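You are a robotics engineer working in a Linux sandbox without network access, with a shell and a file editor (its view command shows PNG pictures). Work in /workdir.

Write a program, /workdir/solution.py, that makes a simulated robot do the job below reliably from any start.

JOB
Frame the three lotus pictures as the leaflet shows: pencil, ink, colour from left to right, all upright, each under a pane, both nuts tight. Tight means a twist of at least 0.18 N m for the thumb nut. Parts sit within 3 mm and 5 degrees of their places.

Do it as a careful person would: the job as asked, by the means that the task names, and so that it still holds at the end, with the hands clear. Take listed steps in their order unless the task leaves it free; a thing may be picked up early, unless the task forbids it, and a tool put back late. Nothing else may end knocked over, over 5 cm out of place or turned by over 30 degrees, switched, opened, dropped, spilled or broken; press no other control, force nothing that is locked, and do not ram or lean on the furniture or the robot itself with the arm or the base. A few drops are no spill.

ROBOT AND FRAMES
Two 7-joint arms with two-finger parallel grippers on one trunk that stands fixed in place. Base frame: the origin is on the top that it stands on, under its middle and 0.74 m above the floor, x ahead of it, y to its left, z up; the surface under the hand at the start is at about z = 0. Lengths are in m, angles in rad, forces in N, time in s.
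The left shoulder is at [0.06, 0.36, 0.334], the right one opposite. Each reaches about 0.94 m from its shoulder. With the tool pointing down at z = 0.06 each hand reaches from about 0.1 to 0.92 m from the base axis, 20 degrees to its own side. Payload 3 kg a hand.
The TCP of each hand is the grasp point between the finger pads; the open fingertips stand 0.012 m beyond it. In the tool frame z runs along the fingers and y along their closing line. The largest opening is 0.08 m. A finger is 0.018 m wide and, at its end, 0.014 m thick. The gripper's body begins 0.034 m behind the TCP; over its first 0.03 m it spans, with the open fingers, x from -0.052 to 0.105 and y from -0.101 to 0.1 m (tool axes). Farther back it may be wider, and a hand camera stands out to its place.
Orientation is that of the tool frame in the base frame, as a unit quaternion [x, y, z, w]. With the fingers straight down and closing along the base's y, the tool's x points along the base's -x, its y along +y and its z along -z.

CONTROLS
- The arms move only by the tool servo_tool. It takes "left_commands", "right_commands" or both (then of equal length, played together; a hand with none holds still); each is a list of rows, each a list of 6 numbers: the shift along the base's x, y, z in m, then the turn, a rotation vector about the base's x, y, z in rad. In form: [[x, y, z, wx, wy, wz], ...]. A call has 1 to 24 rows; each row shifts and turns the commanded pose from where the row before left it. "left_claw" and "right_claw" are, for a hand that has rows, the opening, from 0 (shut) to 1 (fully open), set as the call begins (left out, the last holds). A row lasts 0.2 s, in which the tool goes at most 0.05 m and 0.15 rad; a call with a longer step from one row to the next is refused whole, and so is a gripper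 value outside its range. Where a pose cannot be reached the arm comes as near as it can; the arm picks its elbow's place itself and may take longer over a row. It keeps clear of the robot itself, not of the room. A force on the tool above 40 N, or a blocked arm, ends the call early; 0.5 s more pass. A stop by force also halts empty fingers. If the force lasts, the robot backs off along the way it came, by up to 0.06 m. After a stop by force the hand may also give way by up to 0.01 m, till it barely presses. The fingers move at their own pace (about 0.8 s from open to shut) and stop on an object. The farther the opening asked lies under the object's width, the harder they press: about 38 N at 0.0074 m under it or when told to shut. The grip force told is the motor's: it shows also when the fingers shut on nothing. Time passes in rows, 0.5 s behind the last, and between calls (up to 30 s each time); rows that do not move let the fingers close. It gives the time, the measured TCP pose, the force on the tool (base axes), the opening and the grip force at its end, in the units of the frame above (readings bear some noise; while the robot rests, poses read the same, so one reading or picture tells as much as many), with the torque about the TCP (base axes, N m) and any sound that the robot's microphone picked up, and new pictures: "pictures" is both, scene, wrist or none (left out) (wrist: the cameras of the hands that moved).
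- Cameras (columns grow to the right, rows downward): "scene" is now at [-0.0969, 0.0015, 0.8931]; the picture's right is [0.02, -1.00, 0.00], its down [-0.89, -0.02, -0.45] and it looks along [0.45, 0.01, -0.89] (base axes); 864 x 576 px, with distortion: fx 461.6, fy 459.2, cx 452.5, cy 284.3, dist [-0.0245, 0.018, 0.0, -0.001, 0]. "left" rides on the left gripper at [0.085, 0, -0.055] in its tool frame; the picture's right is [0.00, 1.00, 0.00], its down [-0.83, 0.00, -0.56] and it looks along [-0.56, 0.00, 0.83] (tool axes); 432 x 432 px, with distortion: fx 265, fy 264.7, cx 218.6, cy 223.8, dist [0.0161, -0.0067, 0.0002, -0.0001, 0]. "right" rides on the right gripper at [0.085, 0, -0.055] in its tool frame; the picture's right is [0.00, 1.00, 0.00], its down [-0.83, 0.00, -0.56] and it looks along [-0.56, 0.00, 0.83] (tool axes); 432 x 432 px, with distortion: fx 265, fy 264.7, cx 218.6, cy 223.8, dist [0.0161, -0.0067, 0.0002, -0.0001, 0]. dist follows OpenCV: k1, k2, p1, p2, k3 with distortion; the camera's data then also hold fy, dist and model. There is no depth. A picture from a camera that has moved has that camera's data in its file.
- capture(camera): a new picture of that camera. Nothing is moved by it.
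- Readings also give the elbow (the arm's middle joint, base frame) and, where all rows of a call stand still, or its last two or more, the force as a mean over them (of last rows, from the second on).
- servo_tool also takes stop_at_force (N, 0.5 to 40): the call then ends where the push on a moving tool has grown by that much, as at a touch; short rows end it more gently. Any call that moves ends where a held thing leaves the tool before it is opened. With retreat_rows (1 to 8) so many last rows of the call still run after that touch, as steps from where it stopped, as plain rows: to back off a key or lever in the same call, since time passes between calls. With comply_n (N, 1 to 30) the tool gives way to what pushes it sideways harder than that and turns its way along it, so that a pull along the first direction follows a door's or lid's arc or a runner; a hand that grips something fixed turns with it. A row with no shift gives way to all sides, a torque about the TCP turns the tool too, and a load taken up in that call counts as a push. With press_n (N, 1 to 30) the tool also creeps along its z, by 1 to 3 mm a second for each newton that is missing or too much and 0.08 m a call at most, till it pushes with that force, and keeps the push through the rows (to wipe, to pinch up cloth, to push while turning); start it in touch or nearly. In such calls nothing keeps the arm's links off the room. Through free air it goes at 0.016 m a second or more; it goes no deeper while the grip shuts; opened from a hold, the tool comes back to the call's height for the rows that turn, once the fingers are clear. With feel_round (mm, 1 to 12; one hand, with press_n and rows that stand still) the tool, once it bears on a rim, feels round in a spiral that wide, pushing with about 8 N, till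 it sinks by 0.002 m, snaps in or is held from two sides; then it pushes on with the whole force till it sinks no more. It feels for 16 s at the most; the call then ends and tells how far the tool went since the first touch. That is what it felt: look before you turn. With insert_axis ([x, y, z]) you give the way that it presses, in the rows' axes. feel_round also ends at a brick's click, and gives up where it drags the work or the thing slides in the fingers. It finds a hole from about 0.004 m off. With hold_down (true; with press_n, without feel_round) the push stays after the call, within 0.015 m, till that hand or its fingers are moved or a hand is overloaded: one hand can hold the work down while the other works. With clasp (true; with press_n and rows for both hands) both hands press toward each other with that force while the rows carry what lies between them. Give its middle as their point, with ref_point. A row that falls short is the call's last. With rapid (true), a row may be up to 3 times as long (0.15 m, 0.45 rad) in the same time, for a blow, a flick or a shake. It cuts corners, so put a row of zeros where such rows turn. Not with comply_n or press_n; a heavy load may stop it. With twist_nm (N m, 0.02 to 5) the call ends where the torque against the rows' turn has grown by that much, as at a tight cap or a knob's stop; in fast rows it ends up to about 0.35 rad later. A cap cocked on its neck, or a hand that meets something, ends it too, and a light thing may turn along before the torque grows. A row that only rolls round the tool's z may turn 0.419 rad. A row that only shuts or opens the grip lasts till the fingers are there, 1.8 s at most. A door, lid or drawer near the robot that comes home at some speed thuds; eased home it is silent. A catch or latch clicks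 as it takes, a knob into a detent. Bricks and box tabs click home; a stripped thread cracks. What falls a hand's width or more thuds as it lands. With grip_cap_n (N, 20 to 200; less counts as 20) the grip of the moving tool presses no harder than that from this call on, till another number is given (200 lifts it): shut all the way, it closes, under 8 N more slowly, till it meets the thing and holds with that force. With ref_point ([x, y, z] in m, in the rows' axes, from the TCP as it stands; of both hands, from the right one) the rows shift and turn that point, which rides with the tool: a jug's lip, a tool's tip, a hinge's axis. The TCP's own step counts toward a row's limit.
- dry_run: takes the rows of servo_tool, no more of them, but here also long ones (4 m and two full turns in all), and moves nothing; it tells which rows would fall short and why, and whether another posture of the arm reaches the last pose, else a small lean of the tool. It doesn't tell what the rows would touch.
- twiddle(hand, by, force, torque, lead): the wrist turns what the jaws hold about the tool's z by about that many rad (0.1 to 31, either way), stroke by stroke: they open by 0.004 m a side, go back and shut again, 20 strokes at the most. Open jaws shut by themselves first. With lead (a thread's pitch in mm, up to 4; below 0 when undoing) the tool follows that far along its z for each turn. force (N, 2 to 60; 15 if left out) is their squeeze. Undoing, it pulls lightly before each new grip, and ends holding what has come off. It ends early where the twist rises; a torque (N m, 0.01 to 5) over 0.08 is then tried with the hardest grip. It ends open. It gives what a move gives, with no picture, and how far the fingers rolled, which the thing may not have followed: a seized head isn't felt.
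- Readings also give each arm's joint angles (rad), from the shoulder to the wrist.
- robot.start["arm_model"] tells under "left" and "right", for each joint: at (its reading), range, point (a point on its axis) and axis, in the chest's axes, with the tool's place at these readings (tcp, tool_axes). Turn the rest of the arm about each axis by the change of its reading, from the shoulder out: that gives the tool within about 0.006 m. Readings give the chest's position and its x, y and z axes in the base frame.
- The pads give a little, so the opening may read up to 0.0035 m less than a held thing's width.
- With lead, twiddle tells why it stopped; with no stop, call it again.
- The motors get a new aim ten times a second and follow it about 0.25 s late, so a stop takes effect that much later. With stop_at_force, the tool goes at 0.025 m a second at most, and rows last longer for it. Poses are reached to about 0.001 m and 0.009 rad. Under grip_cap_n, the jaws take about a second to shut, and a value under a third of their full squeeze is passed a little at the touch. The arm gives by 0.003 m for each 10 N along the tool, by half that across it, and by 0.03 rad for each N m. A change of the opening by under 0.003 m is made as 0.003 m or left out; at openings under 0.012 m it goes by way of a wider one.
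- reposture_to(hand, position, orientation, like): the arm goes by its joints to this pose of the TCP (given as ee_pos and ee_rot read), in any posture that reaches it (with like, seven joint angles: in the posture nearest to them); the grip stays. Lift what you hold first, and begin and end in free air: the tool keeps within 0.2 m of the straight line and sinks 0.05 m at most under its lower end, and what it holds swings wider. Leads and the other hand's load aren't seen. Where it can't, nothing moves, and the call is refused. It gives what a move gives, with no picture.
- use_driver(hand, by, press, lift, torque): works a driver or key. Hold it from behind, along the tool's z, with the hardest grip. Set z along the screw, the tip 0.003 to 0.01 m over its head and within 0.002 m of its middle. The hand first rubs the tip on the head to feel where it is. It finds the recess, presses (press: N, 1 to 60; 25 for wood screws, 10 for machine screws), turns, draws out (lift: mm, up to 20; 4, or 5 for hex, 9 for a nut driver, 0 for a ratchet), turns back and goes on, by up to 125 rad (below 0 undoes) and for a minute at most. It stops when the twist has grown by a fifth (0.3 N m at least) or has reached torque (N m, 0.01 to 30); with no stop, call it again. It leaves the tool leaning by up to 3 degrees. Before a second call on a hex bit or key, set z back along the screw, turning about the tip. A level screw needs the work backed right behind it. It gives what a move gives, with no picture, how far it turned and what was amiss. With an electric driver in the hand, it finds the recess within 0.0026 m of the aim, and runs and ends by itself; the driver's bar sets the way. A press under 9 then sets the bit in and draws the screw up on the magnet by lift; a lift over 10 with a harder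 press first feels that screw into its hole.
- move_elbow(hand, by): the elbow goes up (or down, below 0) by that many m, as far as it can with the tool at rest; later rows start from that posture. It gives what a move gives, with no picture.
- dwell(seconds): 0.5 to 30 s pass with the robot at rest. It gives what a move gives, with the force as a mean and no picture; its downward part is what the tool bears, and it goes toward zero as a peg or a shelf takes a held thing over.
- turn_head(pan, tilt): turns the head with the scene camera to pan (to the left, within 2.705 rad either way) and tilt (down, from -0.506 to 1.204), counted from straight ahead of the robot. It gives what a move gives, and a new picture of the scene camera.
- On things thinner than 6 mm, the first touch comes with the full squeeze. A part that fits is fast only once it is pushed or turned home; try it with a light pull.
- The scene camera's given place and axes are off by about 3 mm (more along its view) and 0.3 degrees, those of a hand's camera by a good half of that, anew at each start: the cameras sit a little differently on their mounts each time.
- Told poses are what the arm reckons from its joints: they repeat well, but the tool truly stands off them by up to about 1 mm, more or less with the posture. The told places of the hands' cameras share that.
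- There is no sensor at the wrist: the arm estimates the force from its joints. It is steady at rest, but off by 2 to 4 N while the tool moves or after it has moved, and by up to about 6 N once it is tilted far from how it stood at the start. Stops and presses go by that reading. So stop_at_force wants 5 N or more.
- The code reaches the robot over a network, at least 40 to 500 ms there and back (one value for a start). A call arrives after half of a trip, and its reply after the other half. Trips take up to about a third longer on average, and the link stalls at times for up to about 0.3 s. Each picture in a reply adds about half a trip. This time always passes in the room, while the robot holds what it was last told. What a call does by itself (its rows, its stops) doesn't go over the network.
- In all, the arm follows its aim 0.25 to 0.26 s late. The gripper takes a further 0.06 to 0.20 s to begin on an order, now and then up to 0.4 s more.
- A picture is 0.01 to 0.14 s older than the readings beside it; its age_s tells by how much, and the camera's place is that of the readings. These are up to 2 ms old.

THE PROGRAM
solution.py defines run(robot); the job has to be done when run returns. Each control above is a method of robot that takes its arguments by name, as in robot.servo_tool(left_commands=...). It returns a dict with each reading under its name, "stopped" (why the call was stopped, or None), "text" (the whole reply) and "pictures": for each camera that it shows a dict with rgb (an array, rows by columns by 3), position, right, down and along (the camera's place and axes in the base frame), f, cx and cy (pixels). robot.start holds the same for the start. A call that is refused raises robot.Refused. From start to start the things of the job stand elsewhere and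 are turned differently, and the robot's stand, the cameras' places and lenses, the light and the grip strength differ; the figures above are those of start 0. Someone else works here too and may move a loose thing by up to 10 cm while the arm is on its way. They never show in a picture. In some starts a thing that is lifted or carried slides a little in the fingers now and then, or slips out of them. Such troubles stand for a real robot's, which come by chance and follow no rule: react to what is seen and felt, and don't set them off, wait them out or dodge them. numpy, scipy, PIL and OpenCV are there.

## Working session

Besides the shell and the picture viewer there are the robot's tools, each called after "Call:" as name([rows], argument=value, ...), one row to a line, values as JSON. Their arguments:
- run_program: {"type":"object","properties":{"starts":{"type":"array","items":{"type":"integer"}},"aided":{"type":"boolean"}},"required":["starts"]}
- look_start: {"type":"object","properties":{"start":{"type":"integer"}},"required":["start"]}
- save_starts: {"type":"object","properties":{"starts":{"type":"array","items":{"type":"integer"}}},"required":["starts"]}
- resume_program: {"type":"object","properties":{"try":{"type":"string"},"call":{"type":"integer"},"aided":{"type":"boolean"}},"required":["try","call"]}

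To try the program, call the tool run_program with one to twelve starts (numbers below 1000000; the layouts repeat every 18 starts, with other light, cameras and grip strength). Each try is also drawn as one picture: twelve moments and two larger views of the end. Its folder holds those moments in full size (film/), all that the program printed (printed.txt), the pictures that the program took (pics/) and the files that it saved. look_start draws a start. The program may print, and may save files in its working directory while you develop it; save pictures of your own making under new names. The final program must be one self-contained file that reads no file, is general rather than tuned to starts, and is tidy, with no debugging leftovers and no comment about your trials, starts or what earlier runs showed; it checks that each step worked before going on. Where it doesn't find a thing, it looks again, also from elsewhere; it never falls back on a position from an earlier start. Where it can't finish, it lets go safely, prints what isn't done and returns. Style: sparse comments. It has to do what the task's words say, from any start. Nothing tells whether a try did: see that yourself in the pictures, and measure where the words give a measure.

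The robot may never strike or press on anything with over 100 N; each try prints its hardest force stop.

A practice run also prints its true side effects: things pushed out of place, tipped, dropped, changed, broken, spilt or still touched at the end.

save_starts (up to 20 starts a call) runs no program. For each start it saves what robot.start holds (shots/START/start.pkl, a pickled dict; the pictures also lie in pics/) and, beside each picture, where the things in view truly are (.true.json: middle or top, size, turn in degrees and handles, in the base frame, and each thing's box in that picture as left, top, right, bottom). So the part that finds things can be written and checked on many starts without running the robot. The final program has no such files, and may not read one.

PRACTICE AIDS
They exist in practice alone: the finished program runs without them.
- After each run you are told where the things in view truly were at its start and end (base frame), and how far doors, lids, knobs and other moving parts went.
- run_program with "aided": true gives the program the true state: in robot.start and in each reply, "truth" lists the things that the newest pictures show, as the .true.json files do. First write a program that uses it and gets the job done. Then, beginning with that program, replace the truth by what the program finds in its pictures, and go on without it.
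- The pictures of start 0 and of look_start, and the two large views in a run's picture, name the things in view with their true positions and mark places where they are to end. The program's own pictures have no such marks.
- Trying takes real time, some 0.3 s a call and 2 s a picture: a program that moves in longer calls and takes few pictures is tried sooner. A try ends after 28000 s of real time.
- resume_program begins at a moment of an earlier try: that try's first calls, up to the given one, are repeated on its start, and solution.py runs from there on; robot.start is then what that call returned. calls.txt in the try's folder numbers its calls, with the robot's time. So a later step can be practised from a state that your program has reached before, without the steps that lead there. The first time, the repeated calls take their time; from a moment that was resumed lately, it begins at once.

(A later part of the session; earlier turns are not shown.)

```bash
cd /workdir && wc -l src/* && cat src/10_head* src/20_parts* src/40_arm*
```

```text
   63 src/05_dev.py
   86 src/10_head.py
  128 src/20_parts.py
  214 src/30_view.py
  193 src/40_arm.py
  244 src/50_bench.py
  406 src/60_job.py
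 1334 total
"""Frames three lotus pictures: pictures, panes, frame front, two thumb nuts."""
from collections import Counter
from contextlib import suppress
from dataclasses import dataclass, replace
from functools import cache, partial
from itertools import islice, product

import cv2
import numpy as np
from scipy.ndimage import gaussian_filter1d, maximum_filter1d
from scipy.optimize import least_squares, linprog
from scipy.spatial.transform import Rotation

inv, norm = np.linalg.inv, np.linalg.norm


# ---------------------------------------------------------------- poses

def pose(p=(0, 0, 0), w=(0, 0, 0)):
    T = np.eye(4)
    T[:3, :3] = cv2.Rodrigues(np.array(w, float))[0]
    T[:3, 3] = p
    return T


def flat(x=0.0, y=0.0, z=0.0, yaw=0.0):
    return pose((x, y, z), (0, 0, yaw))


def from_six(v):
    return pose(v[:3], v[3:6])


def rotvec(T):
    return Rotation.from_matrix(T[:3, :3]).as_rotvec()


def six(T):
    return np.r_[T[:3, 3], rotvec(T)]


def between(A, B):
    """Shift and turn, in base axes, that lead from pose A to pose B."""
    return np.r_[B[:3, 3] - A[:3, 3], rotvec(B @ inv(A))]


def moved(T, step):
    out = pose(w=step[3:]) @ T
    out[:3, 3] = T[:3, 3] + step[:3]
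    return out


def apply(T, points):
    return np.asarray(points, float) @ T[:3, :3].T + T[:3, 3]


def raised(T, dz):
    return flat(z=dz) @ T


def at_least(T, height):
    return raised(T, max(0, height - T[2, 3]))


def yaw_of(T):
    return float(np.arctan2(-T[0, 1], T[1, 1]))


def tilt_of(T):
    return float(np.arccos(np.clip(T[2, 2], -1, 1)))


def level(T, z=None):
    return flat(T[0, 3], T[1, 3], T[2, 3] if z is None else z, yaw_of(T))


def apart(A, B):
    return float(norm(A[:2, 3] - B[:2, 3]))


def grid(xs, ys, zs):
    return np.stack(np.meshgrid(xs, ys, zs), -1).reshape(-1, 3)


def wrap(angle, period=2 * np.pi):
    return (angle + period / 2) % period - period / 2
# ---------------------------------------------------------------- the kit
# A part's frame sits in the middle of its top face: x up the picture, y to its left.

BOARD_TOP, RIB_TOP = 0.008, 0.015
BACK_REST, FRONT_REST = -0.085, 0.08  # along the board's x: its bare field and its long ribs
SHEET_RESTS = [(x, s * y) for x, y in ((0.045, 0.215), (-0.085, 0.215), (-0.085, 0.32)) for s in (1, -1)]
POCKET_Y = {"pencil": 0.08, "ink": 0.0, "colour": -0.08}
POCKET_HALF, POCKET_DEPTH, WALL, FINGER_GAP = (0.0408, 0.0283), 0.007, 0.003, 0.016
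FRAME_HALF, WINDOW_HALF, SHEET_HALF = (0.0625, 0.15), (0.036, 0.0235), (0.04, 0.0275)
SUN = (0.022, -0.011)
STUD_Y, STUD_RADIUS, STUD_LENGTH = 0.132, 0.003, 0.022
THREAD_LENGTH, THREAD_PITCH_MM = 0.006, 1.0

# Weights on the logarithms of red, green and blue.
LIGHT, RED, GREEN, BLUE, YELLOW = (0, 1, 0), (1, -1, 0), (-1, 1, 0), (-1, 0, 1), (0, 1, -1)
PAPER, BRASS = (-0.4, 0, 1), (0.3, 0.7, -1)


def outline(corners, sign=1, depth=0.0, z=0.0, step=0.006, trim=0.001):
    """Edge pieces round an anticlockwise polygon.

    A row holds middle (3), half length (3), outward normal (3), the sign of
    inside minus outside, and the depth of the side face below.
    """
    rows = []
    for a, b in zip(corners, corners[1:] + corners[:1]):
        a, b = np.array([*a, z]), np.array([*b, z])
        along, length = (b - a) / norm(b - a), norm(b - a) - 2 * trim
        n = max(1, round(length / step))
        for i in range(n):
            middle = a + along * (trim + length * (i + 0.5) / n)
            rows.append([*middle, *(along * length / n / 2), along[1], -along[0], 0, sign, depth])
    return np.array(rows)


def oblong(hx, hy, y=0.0, **style):
    return outline([(hx, y - hy), (hx, y + hy), (-hx, y + hy), (-hx, y - hy)], **style)


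def circle(radius, n, x=0.0, y=0.0, sign=1, depth=0.0, z=0.0):
    angles = np.arange(n) * 2 * np.pi / n
    half = radius * 1.2 / n
    return np.array([[x + radius * c, y + radius * s, z, -s * half, c * half, 0, c, s, 0, sign, depth]
                     for c, s in zip(np.cos(angles), np.sin(angles))])


def pocket_walls(filled=(), grow=0.0, **style):
    """Edges of the pockets' walls, without the inner ones of the pockets named."""
    ix, iy = np.array(POCKET_HALF) - grow
    ox, oy = np.array(POCKET_HALF) + WALL + grow
    g = FINGER_GAP
    bracket = [(g, -oy), (ox, -oy), (ox, oy), (g, oy), (g, iy), (ix, iy), (ix, -iy), (g, -iy)]
    edges = np.vstack([outline([(s * a, y + s * b) for a, b in bracket], **style)
                       for y in POCKET_Y.values() for s in (1, -1)])
    for name in filled:
        edges = edges[(abs(edges[:, :2] - [0, POCKET_Y[name]]) > [ix + 1e-4, iy + 1e-4]).any(1)]
    return edges


def mirrored(*blocks):
    return [(a * x, b * y, *rest) for x, y, *rest in blocks for a in {1, np.sign(-x) or 1} for b in {1, np.sign(-y) or 1}]


@dataclass(eq=False)
class Kind:
    name: str
    half: tuple
    thick: float
    top: float           # height of the top face where the part is laid out
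    blocks: list         # its shape: (x, y, half x, half y, top)
    rough: list          # (colour weights, least contrast, edges) for the search
    colour: tuple = None  # colour weights and edges for the fit
    edges: np.ndarray = None
    solid: bool = False  # side faces look like the top, so the silhouette counts

    @property
    def sheet(self):
        return self.half == SHEET_HALF


@dataclass(eq=False)
class Part:
    kind: Kind
    T: np.ndarray
    name: str = ""

    def depth(self, points, margin=0.0):
        """How far each point lies under the top of whatever of the part is within margin of it."""
        local, blocks = apply(inv(self.T), points)[:, None], np.array(self.kind.blocks)
        beside = abs(local[..., :2] - blocks[:, :2])
        beside = norm(beside, axis=2) - blocks[:, 2] if self.kind is NUT else (beside - blocks[:, 2:4]).max(2)
        return np.where(beside < margin, blocks[:, 4] - local[..., 2], -1).max(1)

    def covers(self, T, margin=0.0):
        return bool((abs(apply(inv(self.T), T[:3, 3])[:2]) < np.array(self.kind.half) + margin).all())


def back_holding(pictures, panes):
    """The frame back with pictures and panes in these pockets."""
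    rough = [(LIGHT, 0.15, pocket_walls(pictures, 0.0012, step=0.02)), (RED, 0.1, oblong(*FRAME_HALF, step=0.02))]
    blocks = mirrored((0, 0, *FRAME_HALF, -POCKET_DEPTH), (0.0517, 0, 0.0108, 0.15, 0), (0, 0.137, 0.0625, 0.013, 0),
                      (0, STUD_Y, STUD_RADIUS, STUD_RADIUS, STUD_LENGTH),
                      *[(0.03, y, 0.014, WALL / 2, 0) for y in (0.0298, 0.0502, 0.1098)])
    blocks += [(0, POCKET_Y[name], *SHEET_HALF, 0 if name in panes else -0.003) for name in pictures]
    colour, outer_only = (YELLOW, ()) if len(panes) == len(POCKET_Y) else (LIGHT, POCKET_Y)
    return Kind("back", FRAME_HALF, 0.019, BOARD_TOP + 0.019, blocks, rough,
                colour, pocket_walls(outer_only, depth=POCKET_DEPTH))


BOARD = Kind("board", (0.16, 0.4), BOARD_TOP, BOARD_TOP,
             [(0, 0, 0.16, 0.4, 0), (0, 0, 2, 2, -BOARD_TOP)]
             + [(FRONT_REST, y, 0.056, 0.005, RIB_TOP - BOARD_TOP) for y in (-0.116, -0.04, 0.04, 0.116)]
             + [(x + dx, y, 0.003, 0.017, RIB_TOP - BOARD_TOP) for x, y in SHEET_RESTS for dx in (0.025, -0.025)],
             [(BLUE, 0.06, oblong(0.16, 0.4, step=0.02))])
LEAFLET = Kind("leaflet", (0.2, 0.3), 0, 0, [(0, 0, 0.2, 0.3, 0)], [])
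BACK = back_holding((), ())
FRONT = Kind("front", FRAME_HALF, 0.010, RIB_TOP + 0.010,
             mirrored((0.0492, 0, 0.0133, 0.15, 0), (0, 0.04, 0.04, 0.0165, 0), (0, 0.1267, 0.04, 0.0233, 0)),
             [(RED, 0.1, np.vstack([oblong(*FRAME_HALF, step=0.02)]
                                   + [oblong(*WINDOW_HALF, y, sign=-1, step=0.012) for y in POCKET_Y.values()]))],
             BRASS, np.vstack([circle(0.0022, 8, s * 0.047, i * 0.015) for s in (1, -1) for i in range(-9, 10)]))
PICTURE = Kind("picture", SHEET_HALF, 0.004, RIB_TOP + 0.004, [(0, 0, *SHEET_HALF, 0)],
               [(PAPER, 0.15, oblong(*SHEET_HALF, step=0.008))], PAPER, oblong(*SHEET_HALF, depth=0.004))
PANE = Kind("pane", SHEET_HALF, 0.003, RIB_TOP + 0.003, [(0, 0, *SHEET_HALF, 0)],
            [(GREEN, 0.04, oblong(*SHEET_HALF, step=0.005))], GREEN, oblong(*SHEET_HALF, depth=0.003), True)
NUT = Kind("nut", (0.013, 0.013), 0.013, BOARD_TOP + 0.013, [(0, 0, 0.013, 0.013, 0)],
           [(BRASS, 0.25, circle(0.013, 24, z=-0.0045))],
           BRASS, np.vstack([circle(0.0127, 36, depth=0.009), circle(0.003, 16, sign=-1)]), True)
# ---------------------------------------------------------------- arms

DOWN = pose(w=(0, np.pi, 0))
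TIP = np.array([-0.0088, 0, 0.0124])  # the fingertips' lowest edge when the tool leans
FINGER = np.array([(0, 0.0124), (0.0138, 0.0124), (0.015, -0.007), (0.028, -0.034)])  # outward, along the tool
WIDEST, LEAN = 0.08, 0.5
TRAVEL_HEIGHT, SWING_HEIGHT = 0.095, 0.115
PARK = np.array([0.42, 0.38, 0.36])


class Setback(Exception):
    """A step did not work out and has to be tried again."""


class Missing(Setback):
    """A part is not where it was thought to be."""


def hand_at(x=0.0, y=0.0, z=0.0, yaw=0.0, lean=LEAN):
    """Tool pose that puts the fingertips' lowest edge at x, y, z of the turned frame."""
    return flat(yaw=yaw) @ pose((x, y, z), (0, lean, 0)) @ DOWN @ pose(-TIP)


@cache
def hand_points(opening):
    profile = np.vstack([np.linspace(a, b, int(norm(b - a) / 0.003) + 2) for a, b in zip(FINGER, FINGER[1:])])
    fingers = [(x, s * (opening / 2 + y), z) for y, z in profile for s in (1, -1) for x in np.linspace(-1, 1, 5) * TIP[0]]
    body = grid(np.linspace(-0.04, 0.04, 15), np.linspace(-0.102, 0.102, 36), [-0.034])
    wrist = grid([-0.052], [-0.05, 0, 0.05], [-0.04, -0.1, -0.2, -0.3])
    return np.vstack([fingers, body, wrist])


class Link:
    """The robot and its latest readings."""

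    def __init__(self, robot):
        self.robot, self.readings = robot, dict(robot.start)

    def __call__(self, control, **arguments):
        try:
            reply = getattr(self.robot, control)(**arguments)
        except self.robot.Refused as refusal:
            raise Setback(f"{control} was refused: {refusal}") from None
        self.readings.update(reply)
        DEV.note(control, arguments, reply)  # DEV
        return reply


class Arm:
    def __init__(self, link, side):
        self.link, self.side, self.sign = link, side, 1 if side == "left" else -1
        self.shoulder = np.array([0.06, 0.36 * self.sign, 0.334])
        self.aim = self.tool
        self.mount = inv(self.tool) @ View(link.readings["pictures"][side]).told
        self.mount_error = np.eye(4)
        self.calibrated = False
        self.load = self.grip = self.hold = None

    def read(self, name):
        return self.link.readings[f"{self.side}_{name}"]

    @property
    def tool(self):
        return pose(self.read("ee_pos"), Rotation.from_quat(self.read("ee_rot")).as_rotvec())

    def posture(self, T):
        """Rough joint angles for a tool pose, with the elbow on top."""
        out = apply(T, (0, 0, -0.21)) - self.shoulder
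        inward = -self.sign * float(np.arctan2(out[1], out[0]))
        return [inward, 0.3, 0.0, 2.5, 0.0, 0.8, inward + self.sign * self.heading(T)]

    def slack(self, T):
        """Room left, in m, before the arm is folded, stretched or wound up too far at this tool pose."""
        shoulder, wound = apply(inv(T), self.shoulder), self.posture(T)[6]
        stretch = np.hypot(norm(shoulder[:2]) - 0.088, shoulder[2] + 0.21)
        return min(stretch - 0.232, 0.69 - stretch, 0.1 * (1.9 - wound), 0.1 * (3.4 + wound))

    def reaches(self, *poses):
        other = flat(PARK[0], -self.sign * PARK[1])
        return all(min(self.slack(T), self.slack(raised(T, 0.04)) + 0.008) >= 0
                   and apart(T, other) > 0.17 and self.sign * T[1, 3] > -0.3 for T in poses)

    def heading(self, T):
        return wrap(yaw_of(T) + self.sign * 1.2) - self.sign * 1.2

    def unfolded(self, T):
        """T, pushed away from the shoulder as far as the arm needs."""
        for push in np.arange(0, 0.15, 0.005):
            out = T[:2, 3] - self.shoulder[:2]
            pushed = flat(*(push * out / norm(out))) @ T
            if self.slack(pushed) >= 0:
                return pushed
        return T

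    def eye_on(self, T, distance, lean=LEAN):
        """Tool pose from which the hand's camera looks at T."""
        camera = level(T) @ pose(w=(0, lean, 0)) @ DOWN @ self.mount
        camera[:3, 3] = T[:3, 3] - distance * camera[:3, 2]
        return self.unfolded(camera @ inv(self.mount))

    def move(self, *goals, step=0.04, opening=None, rest=0, **options):
        """Goes straight from pose to pose; tells why it was stopped, if it was."""
        rows, at = [], self.aim
        for goal in goals:
            way = between(at, goal)
            n = int(max(norm(way[:3]) / step, norm(way[3:]) / min(0.14, 10 * step))) + 1
            rows, at = rows + [(way / n).tolist()] * n, goal
        rows += [[0.0] * 6] * rest
        if opening is not None:
            options[f"{self.side}_claw"] = min(opening / WIDEST, 1)
        for i in range(0, len(rows), 24):
            stopped = self.link("servo_tool", **{f"{self.side}_commands": rows[i:i + 24]}, **options)["stopped"]
            if stopped:
                self.aim = self.tool
                return stopped
        self.aim = at if norm(between(at, self.tool)[:3]) < 0.003 else self.tool
        return None

    def go(self, *goals, **options):
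        stopped = self.move(*goals, **options)
        if self.load and not self.holds():
            raise Setback(f"the {self.load.kind.name} slipped out of the fingers")
        if stopped or norm(between(goals[-1], self.tool)[:3]) > 0.006:
            raise Missing(f"the {self.side} hand did not arrive ({stopped or 'out of reach'})")

    def way(self, start, goal, step):
        """Poses from start to goal, turning the way round that the wrist allows."""
        turn = self.heading(goal) - self.heading(start)
        shift, tilt = between(start, goal)[:3], rotvec(flat(yaw=-turn) @ goal @ inv(start))
        n = int(max(norm(shift) / step, np.hypot(turn, norm(tilt)) / 0.13)) + 1
        return [self.unfolded(moved(moved(start, np.r_[shift, tilt] * t), np.r_[np.zeros(5), turn * t]))
                for t in np.linspace(0, 1, n + 1)]

    def travel(self, goal, opening=WIDEST):
        """Takes the empty hand up, across and down. High goals are reached by the joints, so that the elbow
        does not wander outward."""
        if goal[2, 3] > SWING_HEIGHT:
            self.go(self.unfolded(at_least(self.aim, SWING_HEIGHT)))
            with suppress(Setback):
                self.link("reposture_to", hand=self.side, position=goal[:3, 3].tolist(), like=self.posture(goal),
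                          orientation=Rotation.from_matrix(goal[:3, :3]).as_quat().tolist())
            self.aim = self.tool
        elif self.aim[2, 3] < TRAVEL_HEIGHT - 0.02:
            self.go(self.unfolded(at_least(self.aim, TRAVEL_HEIGHT)))
        across = self.way(at_least(self.aim, TRAVEL_HEIGHT), at_least(goal, TRAVEL_HEIGHT), 0.04)
        self.go(*across, goal, opening=opening, rest=1)
        self.aim = moved(self.aim, 0.5 * between(self.aim, self.tool))

    def touch(self, goal):
        """Creeps toward the goal; tells whether something was met."""
        return self.move(goal, step=0.001, stop_at_force=6.5) is not None

    def bear_down(self, goal):
        """Creeps down toward the goal, and leans lightly on what it meets."""
        met = self.touch(goal)
        for push in (0.0018, 0.001, 0.001, 0.001):
            if met and self.tool[2, 3] - self.aim[2, 3] < 0.0016:
                self.go(raised(self.aim, -push), step=0.0005)
        return met

    def line_up(self, goal, points, tolerance):
        """Hops onto the goal until the points, given in the tool's frame, are within tolerance sideways."""
        aim = goal
        for attempt in range(8):
            self.go(raised(aim, 0.006))
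            self.go(aim, step=0.0013)
            miss = abs(apply(self.tool, points) - apply(goal, points))[:, :2].max()
            DEV.log("   hop", between(self.tool, goal) * 1e3, "%.2f" % (miss * 1e3))  # DEV
            if miss < tolerance * (1 + attempt / 8):
                return
            aim = moved(aim, 0.7 * between(self.tool, goal))

    def holds(self):
        return bool(self.load) and self.read("grip_force") > 4

    def set_opening(self, opening, force=20):
        self.move(opening=opening, rest=1, grip_cap_n=force)
        return self.read("width")

    def look(self):
        view = View(self.link("capture", camera=self.side)["pictures"][self.side], self.mount_error)
        view.tool, half = view.told @ inv(self.mount), self.read("width") / 2
        for s in (1, -1):
            for piece in (((-0.002, 0.014), (0.011, 0.014), (-0.002, -0.009), (0.018, -0.009)),
                          ((0.002, -0.009), (0.018, -0.006), (0.011, -0.036), (0.06, -0.036))):
                view.hide(apply(view.tool, [(x, s * (half + y), z) for y, z in piece for x in (-0.012, 0.012)]))
        DEV.keep(view)  # DEV
        return view

    def park(self):
        rest = pose(PARK * [1, self.sign, 1]) @ DOWN
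        if norm(between(self.aim, rest)) > 0.01:
            self.travel(rest)
```

```bash
cd /workdir && cat src/60_job*
```

```text
# ---------------------------------------------------------------- the job

TWIST, LEAST_TWIST = 0.28, 0.22
LOWEST_CARRY, FLUSH = 0.026, 0.0012
RETRY_SHIFTS = 0.0007 * np.array([(0, 0), (0, 0), (-1, 0), (1, 0), (0, -1), (0, 1)])
MOST_TRIES = 20


@dataclass
class Grip:
    hand: np.ndarray  # the tool's pose in the part's frame
    width: float
    opening: float
    force: float


def grips(kind, fitting):
    """Ways to hold a part, best first; fewer of them serve for fitting it than for moving it."""
    if kind.sheet:
        return [Grip(hand_at(x, y, z - kind.thick, yaw, lean), 0.055, opening, 20)
                for yaw in (0, np.pi) for x in (-0.001, 0.01, -0.012, 0.02, -0.022)[:1 if fitting else 5]
                for lean in (LEAN, 0.6, 0.7, 0.25, 0)[:3 if fitting else 5] for z in (-0.0001, 0.0007)
                for y, opening in ((0, 0.068), (0, 0.062), (0.002, 0.0615), (-0.002, 0.0615))]
    if kind is FRONT:
        return [Grip(hand_at(0.012, y, -0.008, yaw, lean), 0.033, 0.046, 200)
                for yaw in (0, np.pi) for lean in (0.3, 0) for y in (0.04, -0.04)]
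    if kind is NUT:
        return [Grip(hand_at(-TIP[0] * (1 - 1.5 * lean), 0, z, yaw, lean), 0.025, 0.036, 30)
                for z in ((-0.0108,) if fitting else (-0.0108, -0.006, -0.0025))
                for lean in ((0,) if fitting else (0, 0.3, 0.6))
                for yaw in sorted(np.arange(-11, 13) * np.pi / 12, key=abs)]
    return [Grip(hand_at(0.034, y, -0.006, yaw, 0), 0.0234, 0.036, 200) for yaw in (0, np.pi) for y in (0.04, -0.04)]


def unrolled(part):
    """The pose to grip a part at. A sheet with one side up is taken with a level hand, at its lower side."""
    roll = np.arcsin(part.T[2, 1]) * part.kind.sheet
    return raised(part.T, -abs(part.kind.half[1] * np.sin(roll))) @ pose(w=(-roll, 0, 0))


class Job:
    def __init__(self, robot):
        self.link = Link(robot)
        self.arms = [Arm(self.link, "left"), Arm(self.link, "right")]
        self.bench = Bench(self.link, self.arms)
        self.room_made, self.misses = False, 0
        DEV.job = self  # DEV

    def arms_for(self, part):
        """The arms, the handier one first."""
        return sorted(self.bench.arms_for(part.T), key=lambda arm: apart(arm.aim, part.T) > 0.05)

    def plan(self, part, target, fitting=False):
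        """An arm and a grip that take the part to its target, and what is in the fingers' way."""
        options, others = [], self.bench.others(part)
        choice = sorted(grips(part.kind, fitting), key=lambda g: part.kind is NUT and
                        int(tilt_of(part.T @ g.hand @ DOWN) / 0.35))
        if self.misses > 1:
            np.random.default_rng(self.misses).shuffle(choice)
        places = [unrolled(part), target]
        for margin, arm, grip in product((0.003 if part.kind.sheet else 0.006, 0.001), self.arms_for(part), choice):
            if arm.reaches(*[T @ grip.hand for T in places]):
                hand = np.vstack([hand_points(grip.opening), hand_points(grip.width)])
                points = np.vstack([apply(T @ grip.hand, hand) for T in places[:1 if fitting else 2]])
                depths = [other.depth(points, margin).max() for other in others]
                if max(depths) < 0:
                    return arm, grip, None
                options.append((max(depths), arm, grip, others[np.argmax(depths)]))
        DEV.log("  tight", part.kind.name, *[(round(o[0], 4), o[3].kind.name) for o in sorted(options, key=lambda o: o[0])[:1]])  # DEV
        return min(options, key=lambda option: option[0], default=[None] * 4)[1:]

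    def reach_for(self, arm, part, grip, beyond=0.0):
        """Lowers the open fingers round a part."""
        over = raised(unrolled(part) @ grip.hand, 0.04)
        if part.kind is PANE and self.bench.back.covers(part.T, 0.05):
            arm.travel(over)
        else:
            self.bench.sight(arm, part, over, 0.006)
        top = apply(part.T, footprint(part.kind) * [1, 1, 0])[:, 2].max()
        part.T = unrolled(part)
        goal = raised(part.T @ grip.hand, -beyond)
        arm.go(at_least(goal, top + 0.022), opening=grip.opening, grip_cap_n=grip.force, step=0.005, rest=1)
        if not arm.bear_down(goal) and arm.tool[2, 3] - goal[2, 3] > 0.0005:
            arm.touch(moved(arm.aim, between(arm.tool, goal)))
        DEV.log("  at grip", between(goal, arm.tool)[:3] * 1e3, six(grip.hand @ DOWN)[[0, 1, 2, 4, 5]] * 1e3, grip.opening, beyond)  # DEV
        if arm.tool[2, 3] - goal[2, 3] > beyond + (0.01 if part.kind.sheet else 0.004):
            raise Missing(f"something is in the way of the {part.kind.name}")

    def pick(self, arm, part, grip):
        """Lifts a part. Every other try at a sheet goes down to whatever it lies on."""
        self.misses += 1
        self.reach_for(arm, part, grip, 0.012 * (part.kind.sheet and self.misses % 2 == 0))
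        width = arm.set_opening(grip.width - 0.01, grip.force)
        DEV.log("  shut %.0f" % (width * 1e4), arm.read("grip_force"))  # DEV
        if not -0.0075 < width - grip.width < 0.003:
            raise Missing(f"the grip missed the {part.kind.name}")
        arm.load, arm.grip, arm.hold = part, grip, inv(arm.tool) @ part.T
        DEV.lifted(arm)  # DEV
        arm.go(raised(arm.aim, 0.01), step=0.005)
        self.misses = 0

    def carry(self, arm, goal):
        """Takes the load to the goal, just above whatever it passes."""
        load, path = arm.load, arm.way(arm.aim, goal @ inv(arm.hold), 0.018)
        points = np.vstack([apply(arm.hold, footprint(load.kind)), hand_points(arm.grip.width)])
        lifts = [max(self.bench.depth(load, there, 0.01).max() + 0.008, LOWEST_CARRY - there[:, 2].min(), 0)
                 for there in (apply(T, points) for T in path)]
        heights = maximum_filter1d([T[2, 3] + lift for T, lift in zip(path, lifts)], 3)
        arm.go(*[raised(T, z - T[2, 3]) for T, z in zip(path, heights)], step=0.025, rest=1)

    def check_hold(self, arm):
        """Measures how the load sits in the fingers, and blanks it out of the view that is returned."""
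        view, kind = arm.look(), arm.load.kind
        spread = [0.005, 0.005, 0.002, 1e-4, 1e-4, 1e-4] if kind is NUT else [0.005, 0.002, 0.002, 0.02, 0.1, 0.02]
        fit = view.best_fit(kind, view.tool @ arm.hold, spread, (4, 2, 2), (20, 12, 7, 4, 2, 2))
        DEV.log("  hold", six(inv(view.tool @ arm.hold) @ fit.T) * 1e3, "%.2f" % fit.support, len(fit.marks[0]))  # DEV
        if fit.support < 0.6:
            raise Setback(f"the {kind.name} is not seen in the hand")
        arm.hold = inv(view.tool) @ fit.T
        x, _, z = apply(inv(arm.hold), TIP + grid([0], [-0.035, 0.035], [0])).T
        if kind.sheet and (z.min() < -0.0055 or abs(x).max() > 0.008):
            raise Setback(f"the {kind.name} sits badly in the hand")
        view.hide(apply(fit.T, [*footprint(kind, 0.003), *footprint(kind, 0.003) * [1, 1, 0]]))
        return view

    def release(self, arm):
        arm.load.T, arm.load = arm.tool @ arm.hold, None
        arm.set_opening(arm.grip.width + 0.005, arm.grip.force)
        arm.go(raised(arm.aim, 0.012), step=0.004)

    def set_down(self, arm, spot):
        self.carry(arm, raised(spot, 0.015))
        arm.touch(raised(spot @ inv(arm.hold), -0.01))
        self.release(arm)

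    def put_aside(self, part):
        DEV.log("ASIDE", part.kind.name)  # DEV
        self.inspect(part)
        for spot in islice(self.bench.rests_for(part), 6):
            arm, grip, _ = self.plan(part, spot)
            if arm:
                self.pick(self.bench.engage(arm), part, grip)
                return self.set_down(arm, spot)
        raise Missing(f"the {part.kind.name} cannot be moved")

    def insert(self, arm, seat, depth):
        """Lowers the load by depth into its seat on the frame, and lets go of it there."""
        frame, kind = self.bench.frame, arm.load.kind
        aside = flat({NUT: 0.035, FRONT: 0.118}.get(kind, LANE + 0.005))
        ends = [(0, s * STUD_Y, 0) if kind is FRONT else (*(s * np.array(kind.half)), 0) for s in (1, -1)]
        y = apply(inv(frame.T), arm.load.T[:3, 3])[1]
        if kind.sheet and abs(y) > 0.1:
            self.carry(arm, level(frame.T) @ flat(LANE, np.clip(y, -0.2, 0.2)))
        for attempt, shift in enumerate(RETRY_SHIFTS):
            self.carry(arm, level(frame.T) @ seat @ aside)
            fit = self.check_hold(arm).refit(frame.kind, level(frame.T, self.bench.frame_top))
            if fit.support < 0.65:
                raise Missing("the frame is not where it was")
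            DEV.log("  frame again", between(frame.T @ seat, fit.T @ seat) * 1e3, "%.2f" % fit.support, len(fit.marks[0]))  # DEV
            frame.T = fit.T
            goal = level(frame.T, self.bench.frame_top) @ seat @ flat(*shift) @ inv(arm.hold)
            goal = DEV.spoil(goal, kind, attempt)  # DEV
            self.carry(arm, raised(goal @ arm.hold, depth + 0.0075))
            arm.line_up(raised(goal, depth + 0.0015), apply(arm.hold, ends), 0.0003)
            arm.bear_down(raised(arm.aim, -depth - 0.0055))
            DEV.log("  seated", kind.name, between(goal, arm.tool) * 1e3)  # DEV
            if kind is NUT and arm.tool[2, 3] - goal[2, 3] > 0.003:
                arm.move(rest=4, press_n=6, feel_round=3)
            if arm.tool[2, 3] - goal[2, 3] < 0.0018:
                return self.release(arm)
            arm.go(raised(arm.aim, depth + 0.005), step=0.006)
        raise Setback(f"the {kind.name} does not go in")

    def inspect(self, part):
        self.bench.inspect(self.arms_for(part)[0], part)

    def sits_in(self, part, seat, beside=0.006, below=0.012, above=0.012):
        """Whether the part lies in its seat on the frame, within these bounds."""
        corners = grid([-1, 1], [-1, 1], [0]) * [*part.kind.half, 0] * (part.kind is not NUT)
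        off = apply(part.T, corners) - apply(self.bench.frame.T @ seat, corners)
        DEV.log("  off", part.kind.name, abs(off[:, :2]).max() * 1e3, off[:, 2] * 1e3) if abs(off).max() < 0.02 else 0  # DEV
        return abs(off[:, :2]).max() < beside and -below < off[:, 2].mean() and off[:, 2].max() < above

    def is_seated(self, part, seat, **bounds):
        self.inspect(part)
        return self.sits_in(part, seat, **bounds)

    def bring(self, part, seat, depth):
        """Takes a part to its seat, or first does what that needs."""
        bench = self.bench
        if part.kind.sheet and abs(part.T[2, 1]) > 0.27:
            return self.lever(part)
        target = bench.frame.T @ seat
        arm, grip, blocker = self.plan(part, target, fitting=True)
        DEV.log("BRING", part.kind.name, part.name, arm and arm.side)  # DEV
        movable = bench.loose + [bench.front] * (not bench.closed)
        if blocker in movable and blocker.T[2, 3] > part.T[2, 3]:
            return self.put_aside(blocker)
        hides_back = part is bench.front and bench.back.covers(part.T, 0.05)
        if blocker or not arm or hides_back or self.misses > 1 or part.kind is NUT and tilt_of(part.T) > 0.2:
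            return self.put_aside(part)
        bench.engage(arm)
        if part.kind is PANE and not bench.back.covers(part.T, 0.05):
            bench.watch_back(arm, part)
        self.pick(arm, part, grip)
        self.insert(arm, seat, depth)

    def make_room(self):
        """Lays the back and the front square on their own fields of the board."""
        bench = self.bench
        for arm in reversed(self.arms):
            if not arm.calibrated:
                bench.engage(arm)
        for part in (bench.back, bench.front):
            rest = next(bench.rests_for(part), part.T)
            if apart(rest, part.T) > 0.02 or abs(yaw_of(inv(rest) @ part.T)) > 0.1:
                self.put_aside(part)
                return self.inspect(part)
        self.room_made = True

    def hand_for(self, part, *poses):
        return self.bench.engage(max(self.arms_for(part), key=lambda arm: arm.reaches(*poses)))

    def feel_ends(self, sheet, seat):
        """Feels how far a sheet stands proud of its seat, at the end that is worse."""
        ends = [level(self.bench.back.T, BACK.top) @ seat @ hand_at(x) for x in (0.03, -0.025)]
        arm, heights = self.hand_for(sheet, *ends), []
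        arm.travel(raised(ends[0], 0.02), opening=0.02)
        for end in ends:
            arm.go(raised(end, 0.011), step=0.02)
            arm.bear_down(raised(end, -0.005))
            heights.append(arm.tool[2, 3] - end[2, 3])
            arm.go(raised(end, 0.014))
        DEV.log("  proud", np.array(heights) * 1e3)  # DEV
        return max(heights) if max(heights) > FLUSH else min(heights)

    def coax(self, sheet, seat):
        """Pushes in the ends and sides of a sheet that rests on the pocket's walls, so that it drops."""
        top = level(self.bench.back.T @ seat, BACK.top + 0.001)
        strokes = [(top @ hand_at(s * start - TIP[0], lean=0), top @ hand_at(s * end - TIP[0], lean=0), wide, narrow)
                   for start, end, wide, narrow in ((0.058, 0.047, 0.025, 0.025), (0.028, 0.028, 0.07, 0.052))
                   for s in (1, -1)]
        arm = self.hand_for(sheet, *[stroke[0] for stroke in strokes])
        DEV.log("COAX", arm.side)  # DEV
        arm.travel(raised(strokes[0][0], 0.03))
        for start, end, wide, narrow in strokes:
            arm.go(raised(start, 0.03), raised(start, 0.008), opening=wide, step=0.015)
            arm.touch(start)
            arm.touch(end)
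            arm.set_opening(narrow)
            arm.set_opening(wide)
            arm.go(raised(start, 0.002), raised(start, 0.03))

    def lever(self, sheet):
        """Presses down the upper side of a leaning sheet, which lifts the lower, and draws it onto its support."""
        uphill = np.sign(sheet.T[2, 1]) * sheet.T[:3, 1]
        edge = pose(sheet.T[:3, 3] + SHEET_HALF[1] * uphill) @ hand_at(-TIP[0], lean=0)
        arm = self.hand_for(sheet, edge)
        DEV.log("LEVER", arm.side, six(edge)[:3] * 1e3)  # DEV
        arm.travel(raised(edge, 0.025), opening=0)
        arm.go(raised(edge, 0.012), step=0.004)
        arm.bear_down(raised(edge, -0.012))
        draw = flat(*(0.045 * uphill[:2] / norm(uphill[:2])))
        arm.move(draw @ arm.aim, step=0.002, press_n=6)
        arm.go(raised(arm.tool, 0.02), step=0.005)
        self.bench.survey()

    def lay(self, sheet, name, laid, seat, depth):
        """Brings a sheet to its pocket, or, once it is there, makes sure that it lies flat in it."""
        bench = self.bench
        if self.sits_in(sheet, seat):
            proud = self.feel_ends(sheet, seat)
            if proud > FLUSH:
                self.coax(sheet, seat)
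                self.inspect(bench.back)
                proud = self.feel_ends(sheet, seat)
            if -0.002 < proud <= FLUSH:
                DEV.log("LAID", name, sheet.kind.name)  # DEV
                laid.append(name)
                bench.loose.remove(sheet)
                bench.back.kind, bench.watch = back_holding(bench.pictures, bench.panes), None
                return
            self.inspect(sheet)
        self.bring(sheet, seat, depth)

    def lay_picture(self, name):
        picture = self.bench.find(PICTURE, 1, flat(LANE), name)
        self.inspect(picture)
        if picture.name != name:
            raise Missing(f"that is not the {name} picture")
        self.lay(picture, name, self.bench.pictures, flat(0, POCKET_Y[name], -PANE.thick), POCKET_DEPTH)

    def lay_pane(self):
        bench = self.bench
        pane = bench.find(PANE, len(POCKET_Y) - len(bench.panes), flat(LANE))
        seats = {name: flat(y=y) for name, y in POCKET_Y.items() if name not in bench.panes}
        if not any(self.sits_in(pane, seat) for seat in seats.values()):
            self.inspect(pane)
        name = min(seats, key=lambda name: min(apart(pane.T, bench.back.T @ seats[name]), 0.04))
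        self.lay(pane, name, bench.panes, seats[name], PANE.thick)

    def close(self):
        front, seat = self.bench.front, flat(z=FRONT.thick)
        self.bench.closed = self.is_seated(front, seat, beside=0.015, below=0.002, above=0.002)
        if not self.bench.closed:
            self.bring(front, seat, STUD_LENGTH)

    def steady(self, arm):
        """Rests the fingertips on the arm's own end of the front, which keeps it from turning and lifting."""
        spot = self.bench.front.T @ hand_at(0.03, arm.sign * STUD_Y)
        if arm.reaches(spot):
            arm.travel(raised(spot, 0.09), opening=0)
            arm.go(raised(spot, 0.008), step=0.015)
            arm.bear_down(raised(spot, -0.005))
            DEV.log("STEADY", arm.side, between(spot, arm.tool)[:3] * 1e3)  # DEV

    def tighten(self, nut, y):
        """Runs a nut down its stud; tells whether the twist rose to a tight one."""
        nut.T = level(nut.T)
        arm, grip, _ = self.plan(nut, nut.T, fitting=True)
        if not arm:
            raise Missing("the stud is out of reach")
        self.bench.engage(arm)
        if not self.bench.nuts and arm.sign * y > 0:
            self.steady(next(other for other in self.arms if other is not arm))
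        self.reach_for(arm, nut, replace(grip, force=200))
        lowest = self.bench.frame_top + NUT.thick
        for by, torque in ((18, TWIST), (18, TWIST), (10, TWIST), (3, LEAST_TWIST)):
            stopped = self.link("twiddle", hand=arm.side, by=by, torque=torque, lead=THREAD_PITCH_MM)["stopped"]
            arm.aim = arm.tool
            if stopped:
                break
            nut.T = at_least(raised(nut.T, -by / (2 * np.pi) * THREAD_PITCH_MM / 1000), lowest)
            arm.go(pose(between(arm.aim, nut.T @ grip.hand)[:3]) @ arm.aim, step=0.001)
        arm.go(raised(arm.aim, 0.03), step=0.01)
        return "twist" in (stopped or "")

    def fasten(self):
        """Begins with the stud that the arm on its side reaches best, so that the other hand is free to help."""
        bench = self.bench
        studs = {STUD_Y, -STUD_Y} - set(bench.nuts)
        y = min(studs, key=lambda y: y * bench.board.T[1, 3])
        tight = flat(0, y, NUT.thick)
        nut, started = bench.find(NUT, len(studs), tight), raised(tight, THREAD_LENGTH)
        if not self.is_seated(nut, started, above=0.003):
            return self.bring(nut, started, STUD_LENGTH - FRONT.thick - THREAD_LENGTH)
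        twisted = self.tighten(nut, y)
        self.inspect(bench.front)
        if tilt_of(bench.front.T) > 0.01:
            raise Setback("the front does not lie flat")
        if not twisted or not self.is_seated(nut, tight, above=0.0045):
            raise Setback("the nut is not tight yet")
        DEV.log("TIGHT", y)  # DEV
        bench.loose.remove(nut)
        bench.nuts.append(y)

    def steps_left(self):
        bench = self.bench
        return ([("frame back", self.make_room)] * (not self.room_made)
                + [(f"{name} picture", partial(self.lay_picture, name)) for name in POCKET_Y if name not in bench.pictures]
                + [("pane", self.lay_pane)] * (len(POCKET_Y) - len(bench.panes))
                + [("frame front", self.close)] * (not bench.closed)
                + [("thumb nut", self.fasten)] * (2 - len(bench.nuts)))

    def let_go(self, arm):
        """Sets down what the hand still holds, notes where a lost load fell, and lifts the hand clear."""
        if arm.holds():
            with suppress(Setback, StopIteration):
                self.set_down(arm, next(T for T in self.bench.rests_for(arm.load) if arm.reaches(T @ inv(arm.hold))))
        if arm.holds():
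            arm.touch(raised(arm.aim, -0.07))
        if arm.load:
            arm.load.T = arm.tool @ arm.hold
            self.bench.settle(arm.load)
            DEV.log("  fell", six(arm.load.T) * 1e3)  # DEV
            arm.load = None
        arm.set_opening(arm.read("width") + 0.005)
        arm.move(arm.unfolded(at_least(arm.aim, TRAVEL_HEIGHT)), step=0.01)

    def run(self):
        for arm in self.arms:
            arm.move(raised(arm.aim, 0.04))
        tries, surveyed = Counter(), False
        while (steps := self.steps_left()) and tries[len(steps)] < MOST_TRIES:
            tries[len(steps)] += 1
            try:
                if not surveyed:
                    self.bench.survey()
                    surveyed = True
                steps[0][1]()
            except Setback as setback:
                print(f"Setback: {setback}")
                DEV.log("SETBACK", setback)  # DEV
                surveyed = surveyed and not isinstance(setback, Missing)
                for arm in self.arms:
                    self.let_go(arm)
        for arm in self.arms:
            with suppress(Setback):
                arm.park()
        left = [name for name, _ in self.steps_left()]
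        print("Not done: " + ", ".join(left) if left else "The pictures are framed.")


def run(robot):
    DEV.robot(robot)  # DEV
    Job(robot).run()
```

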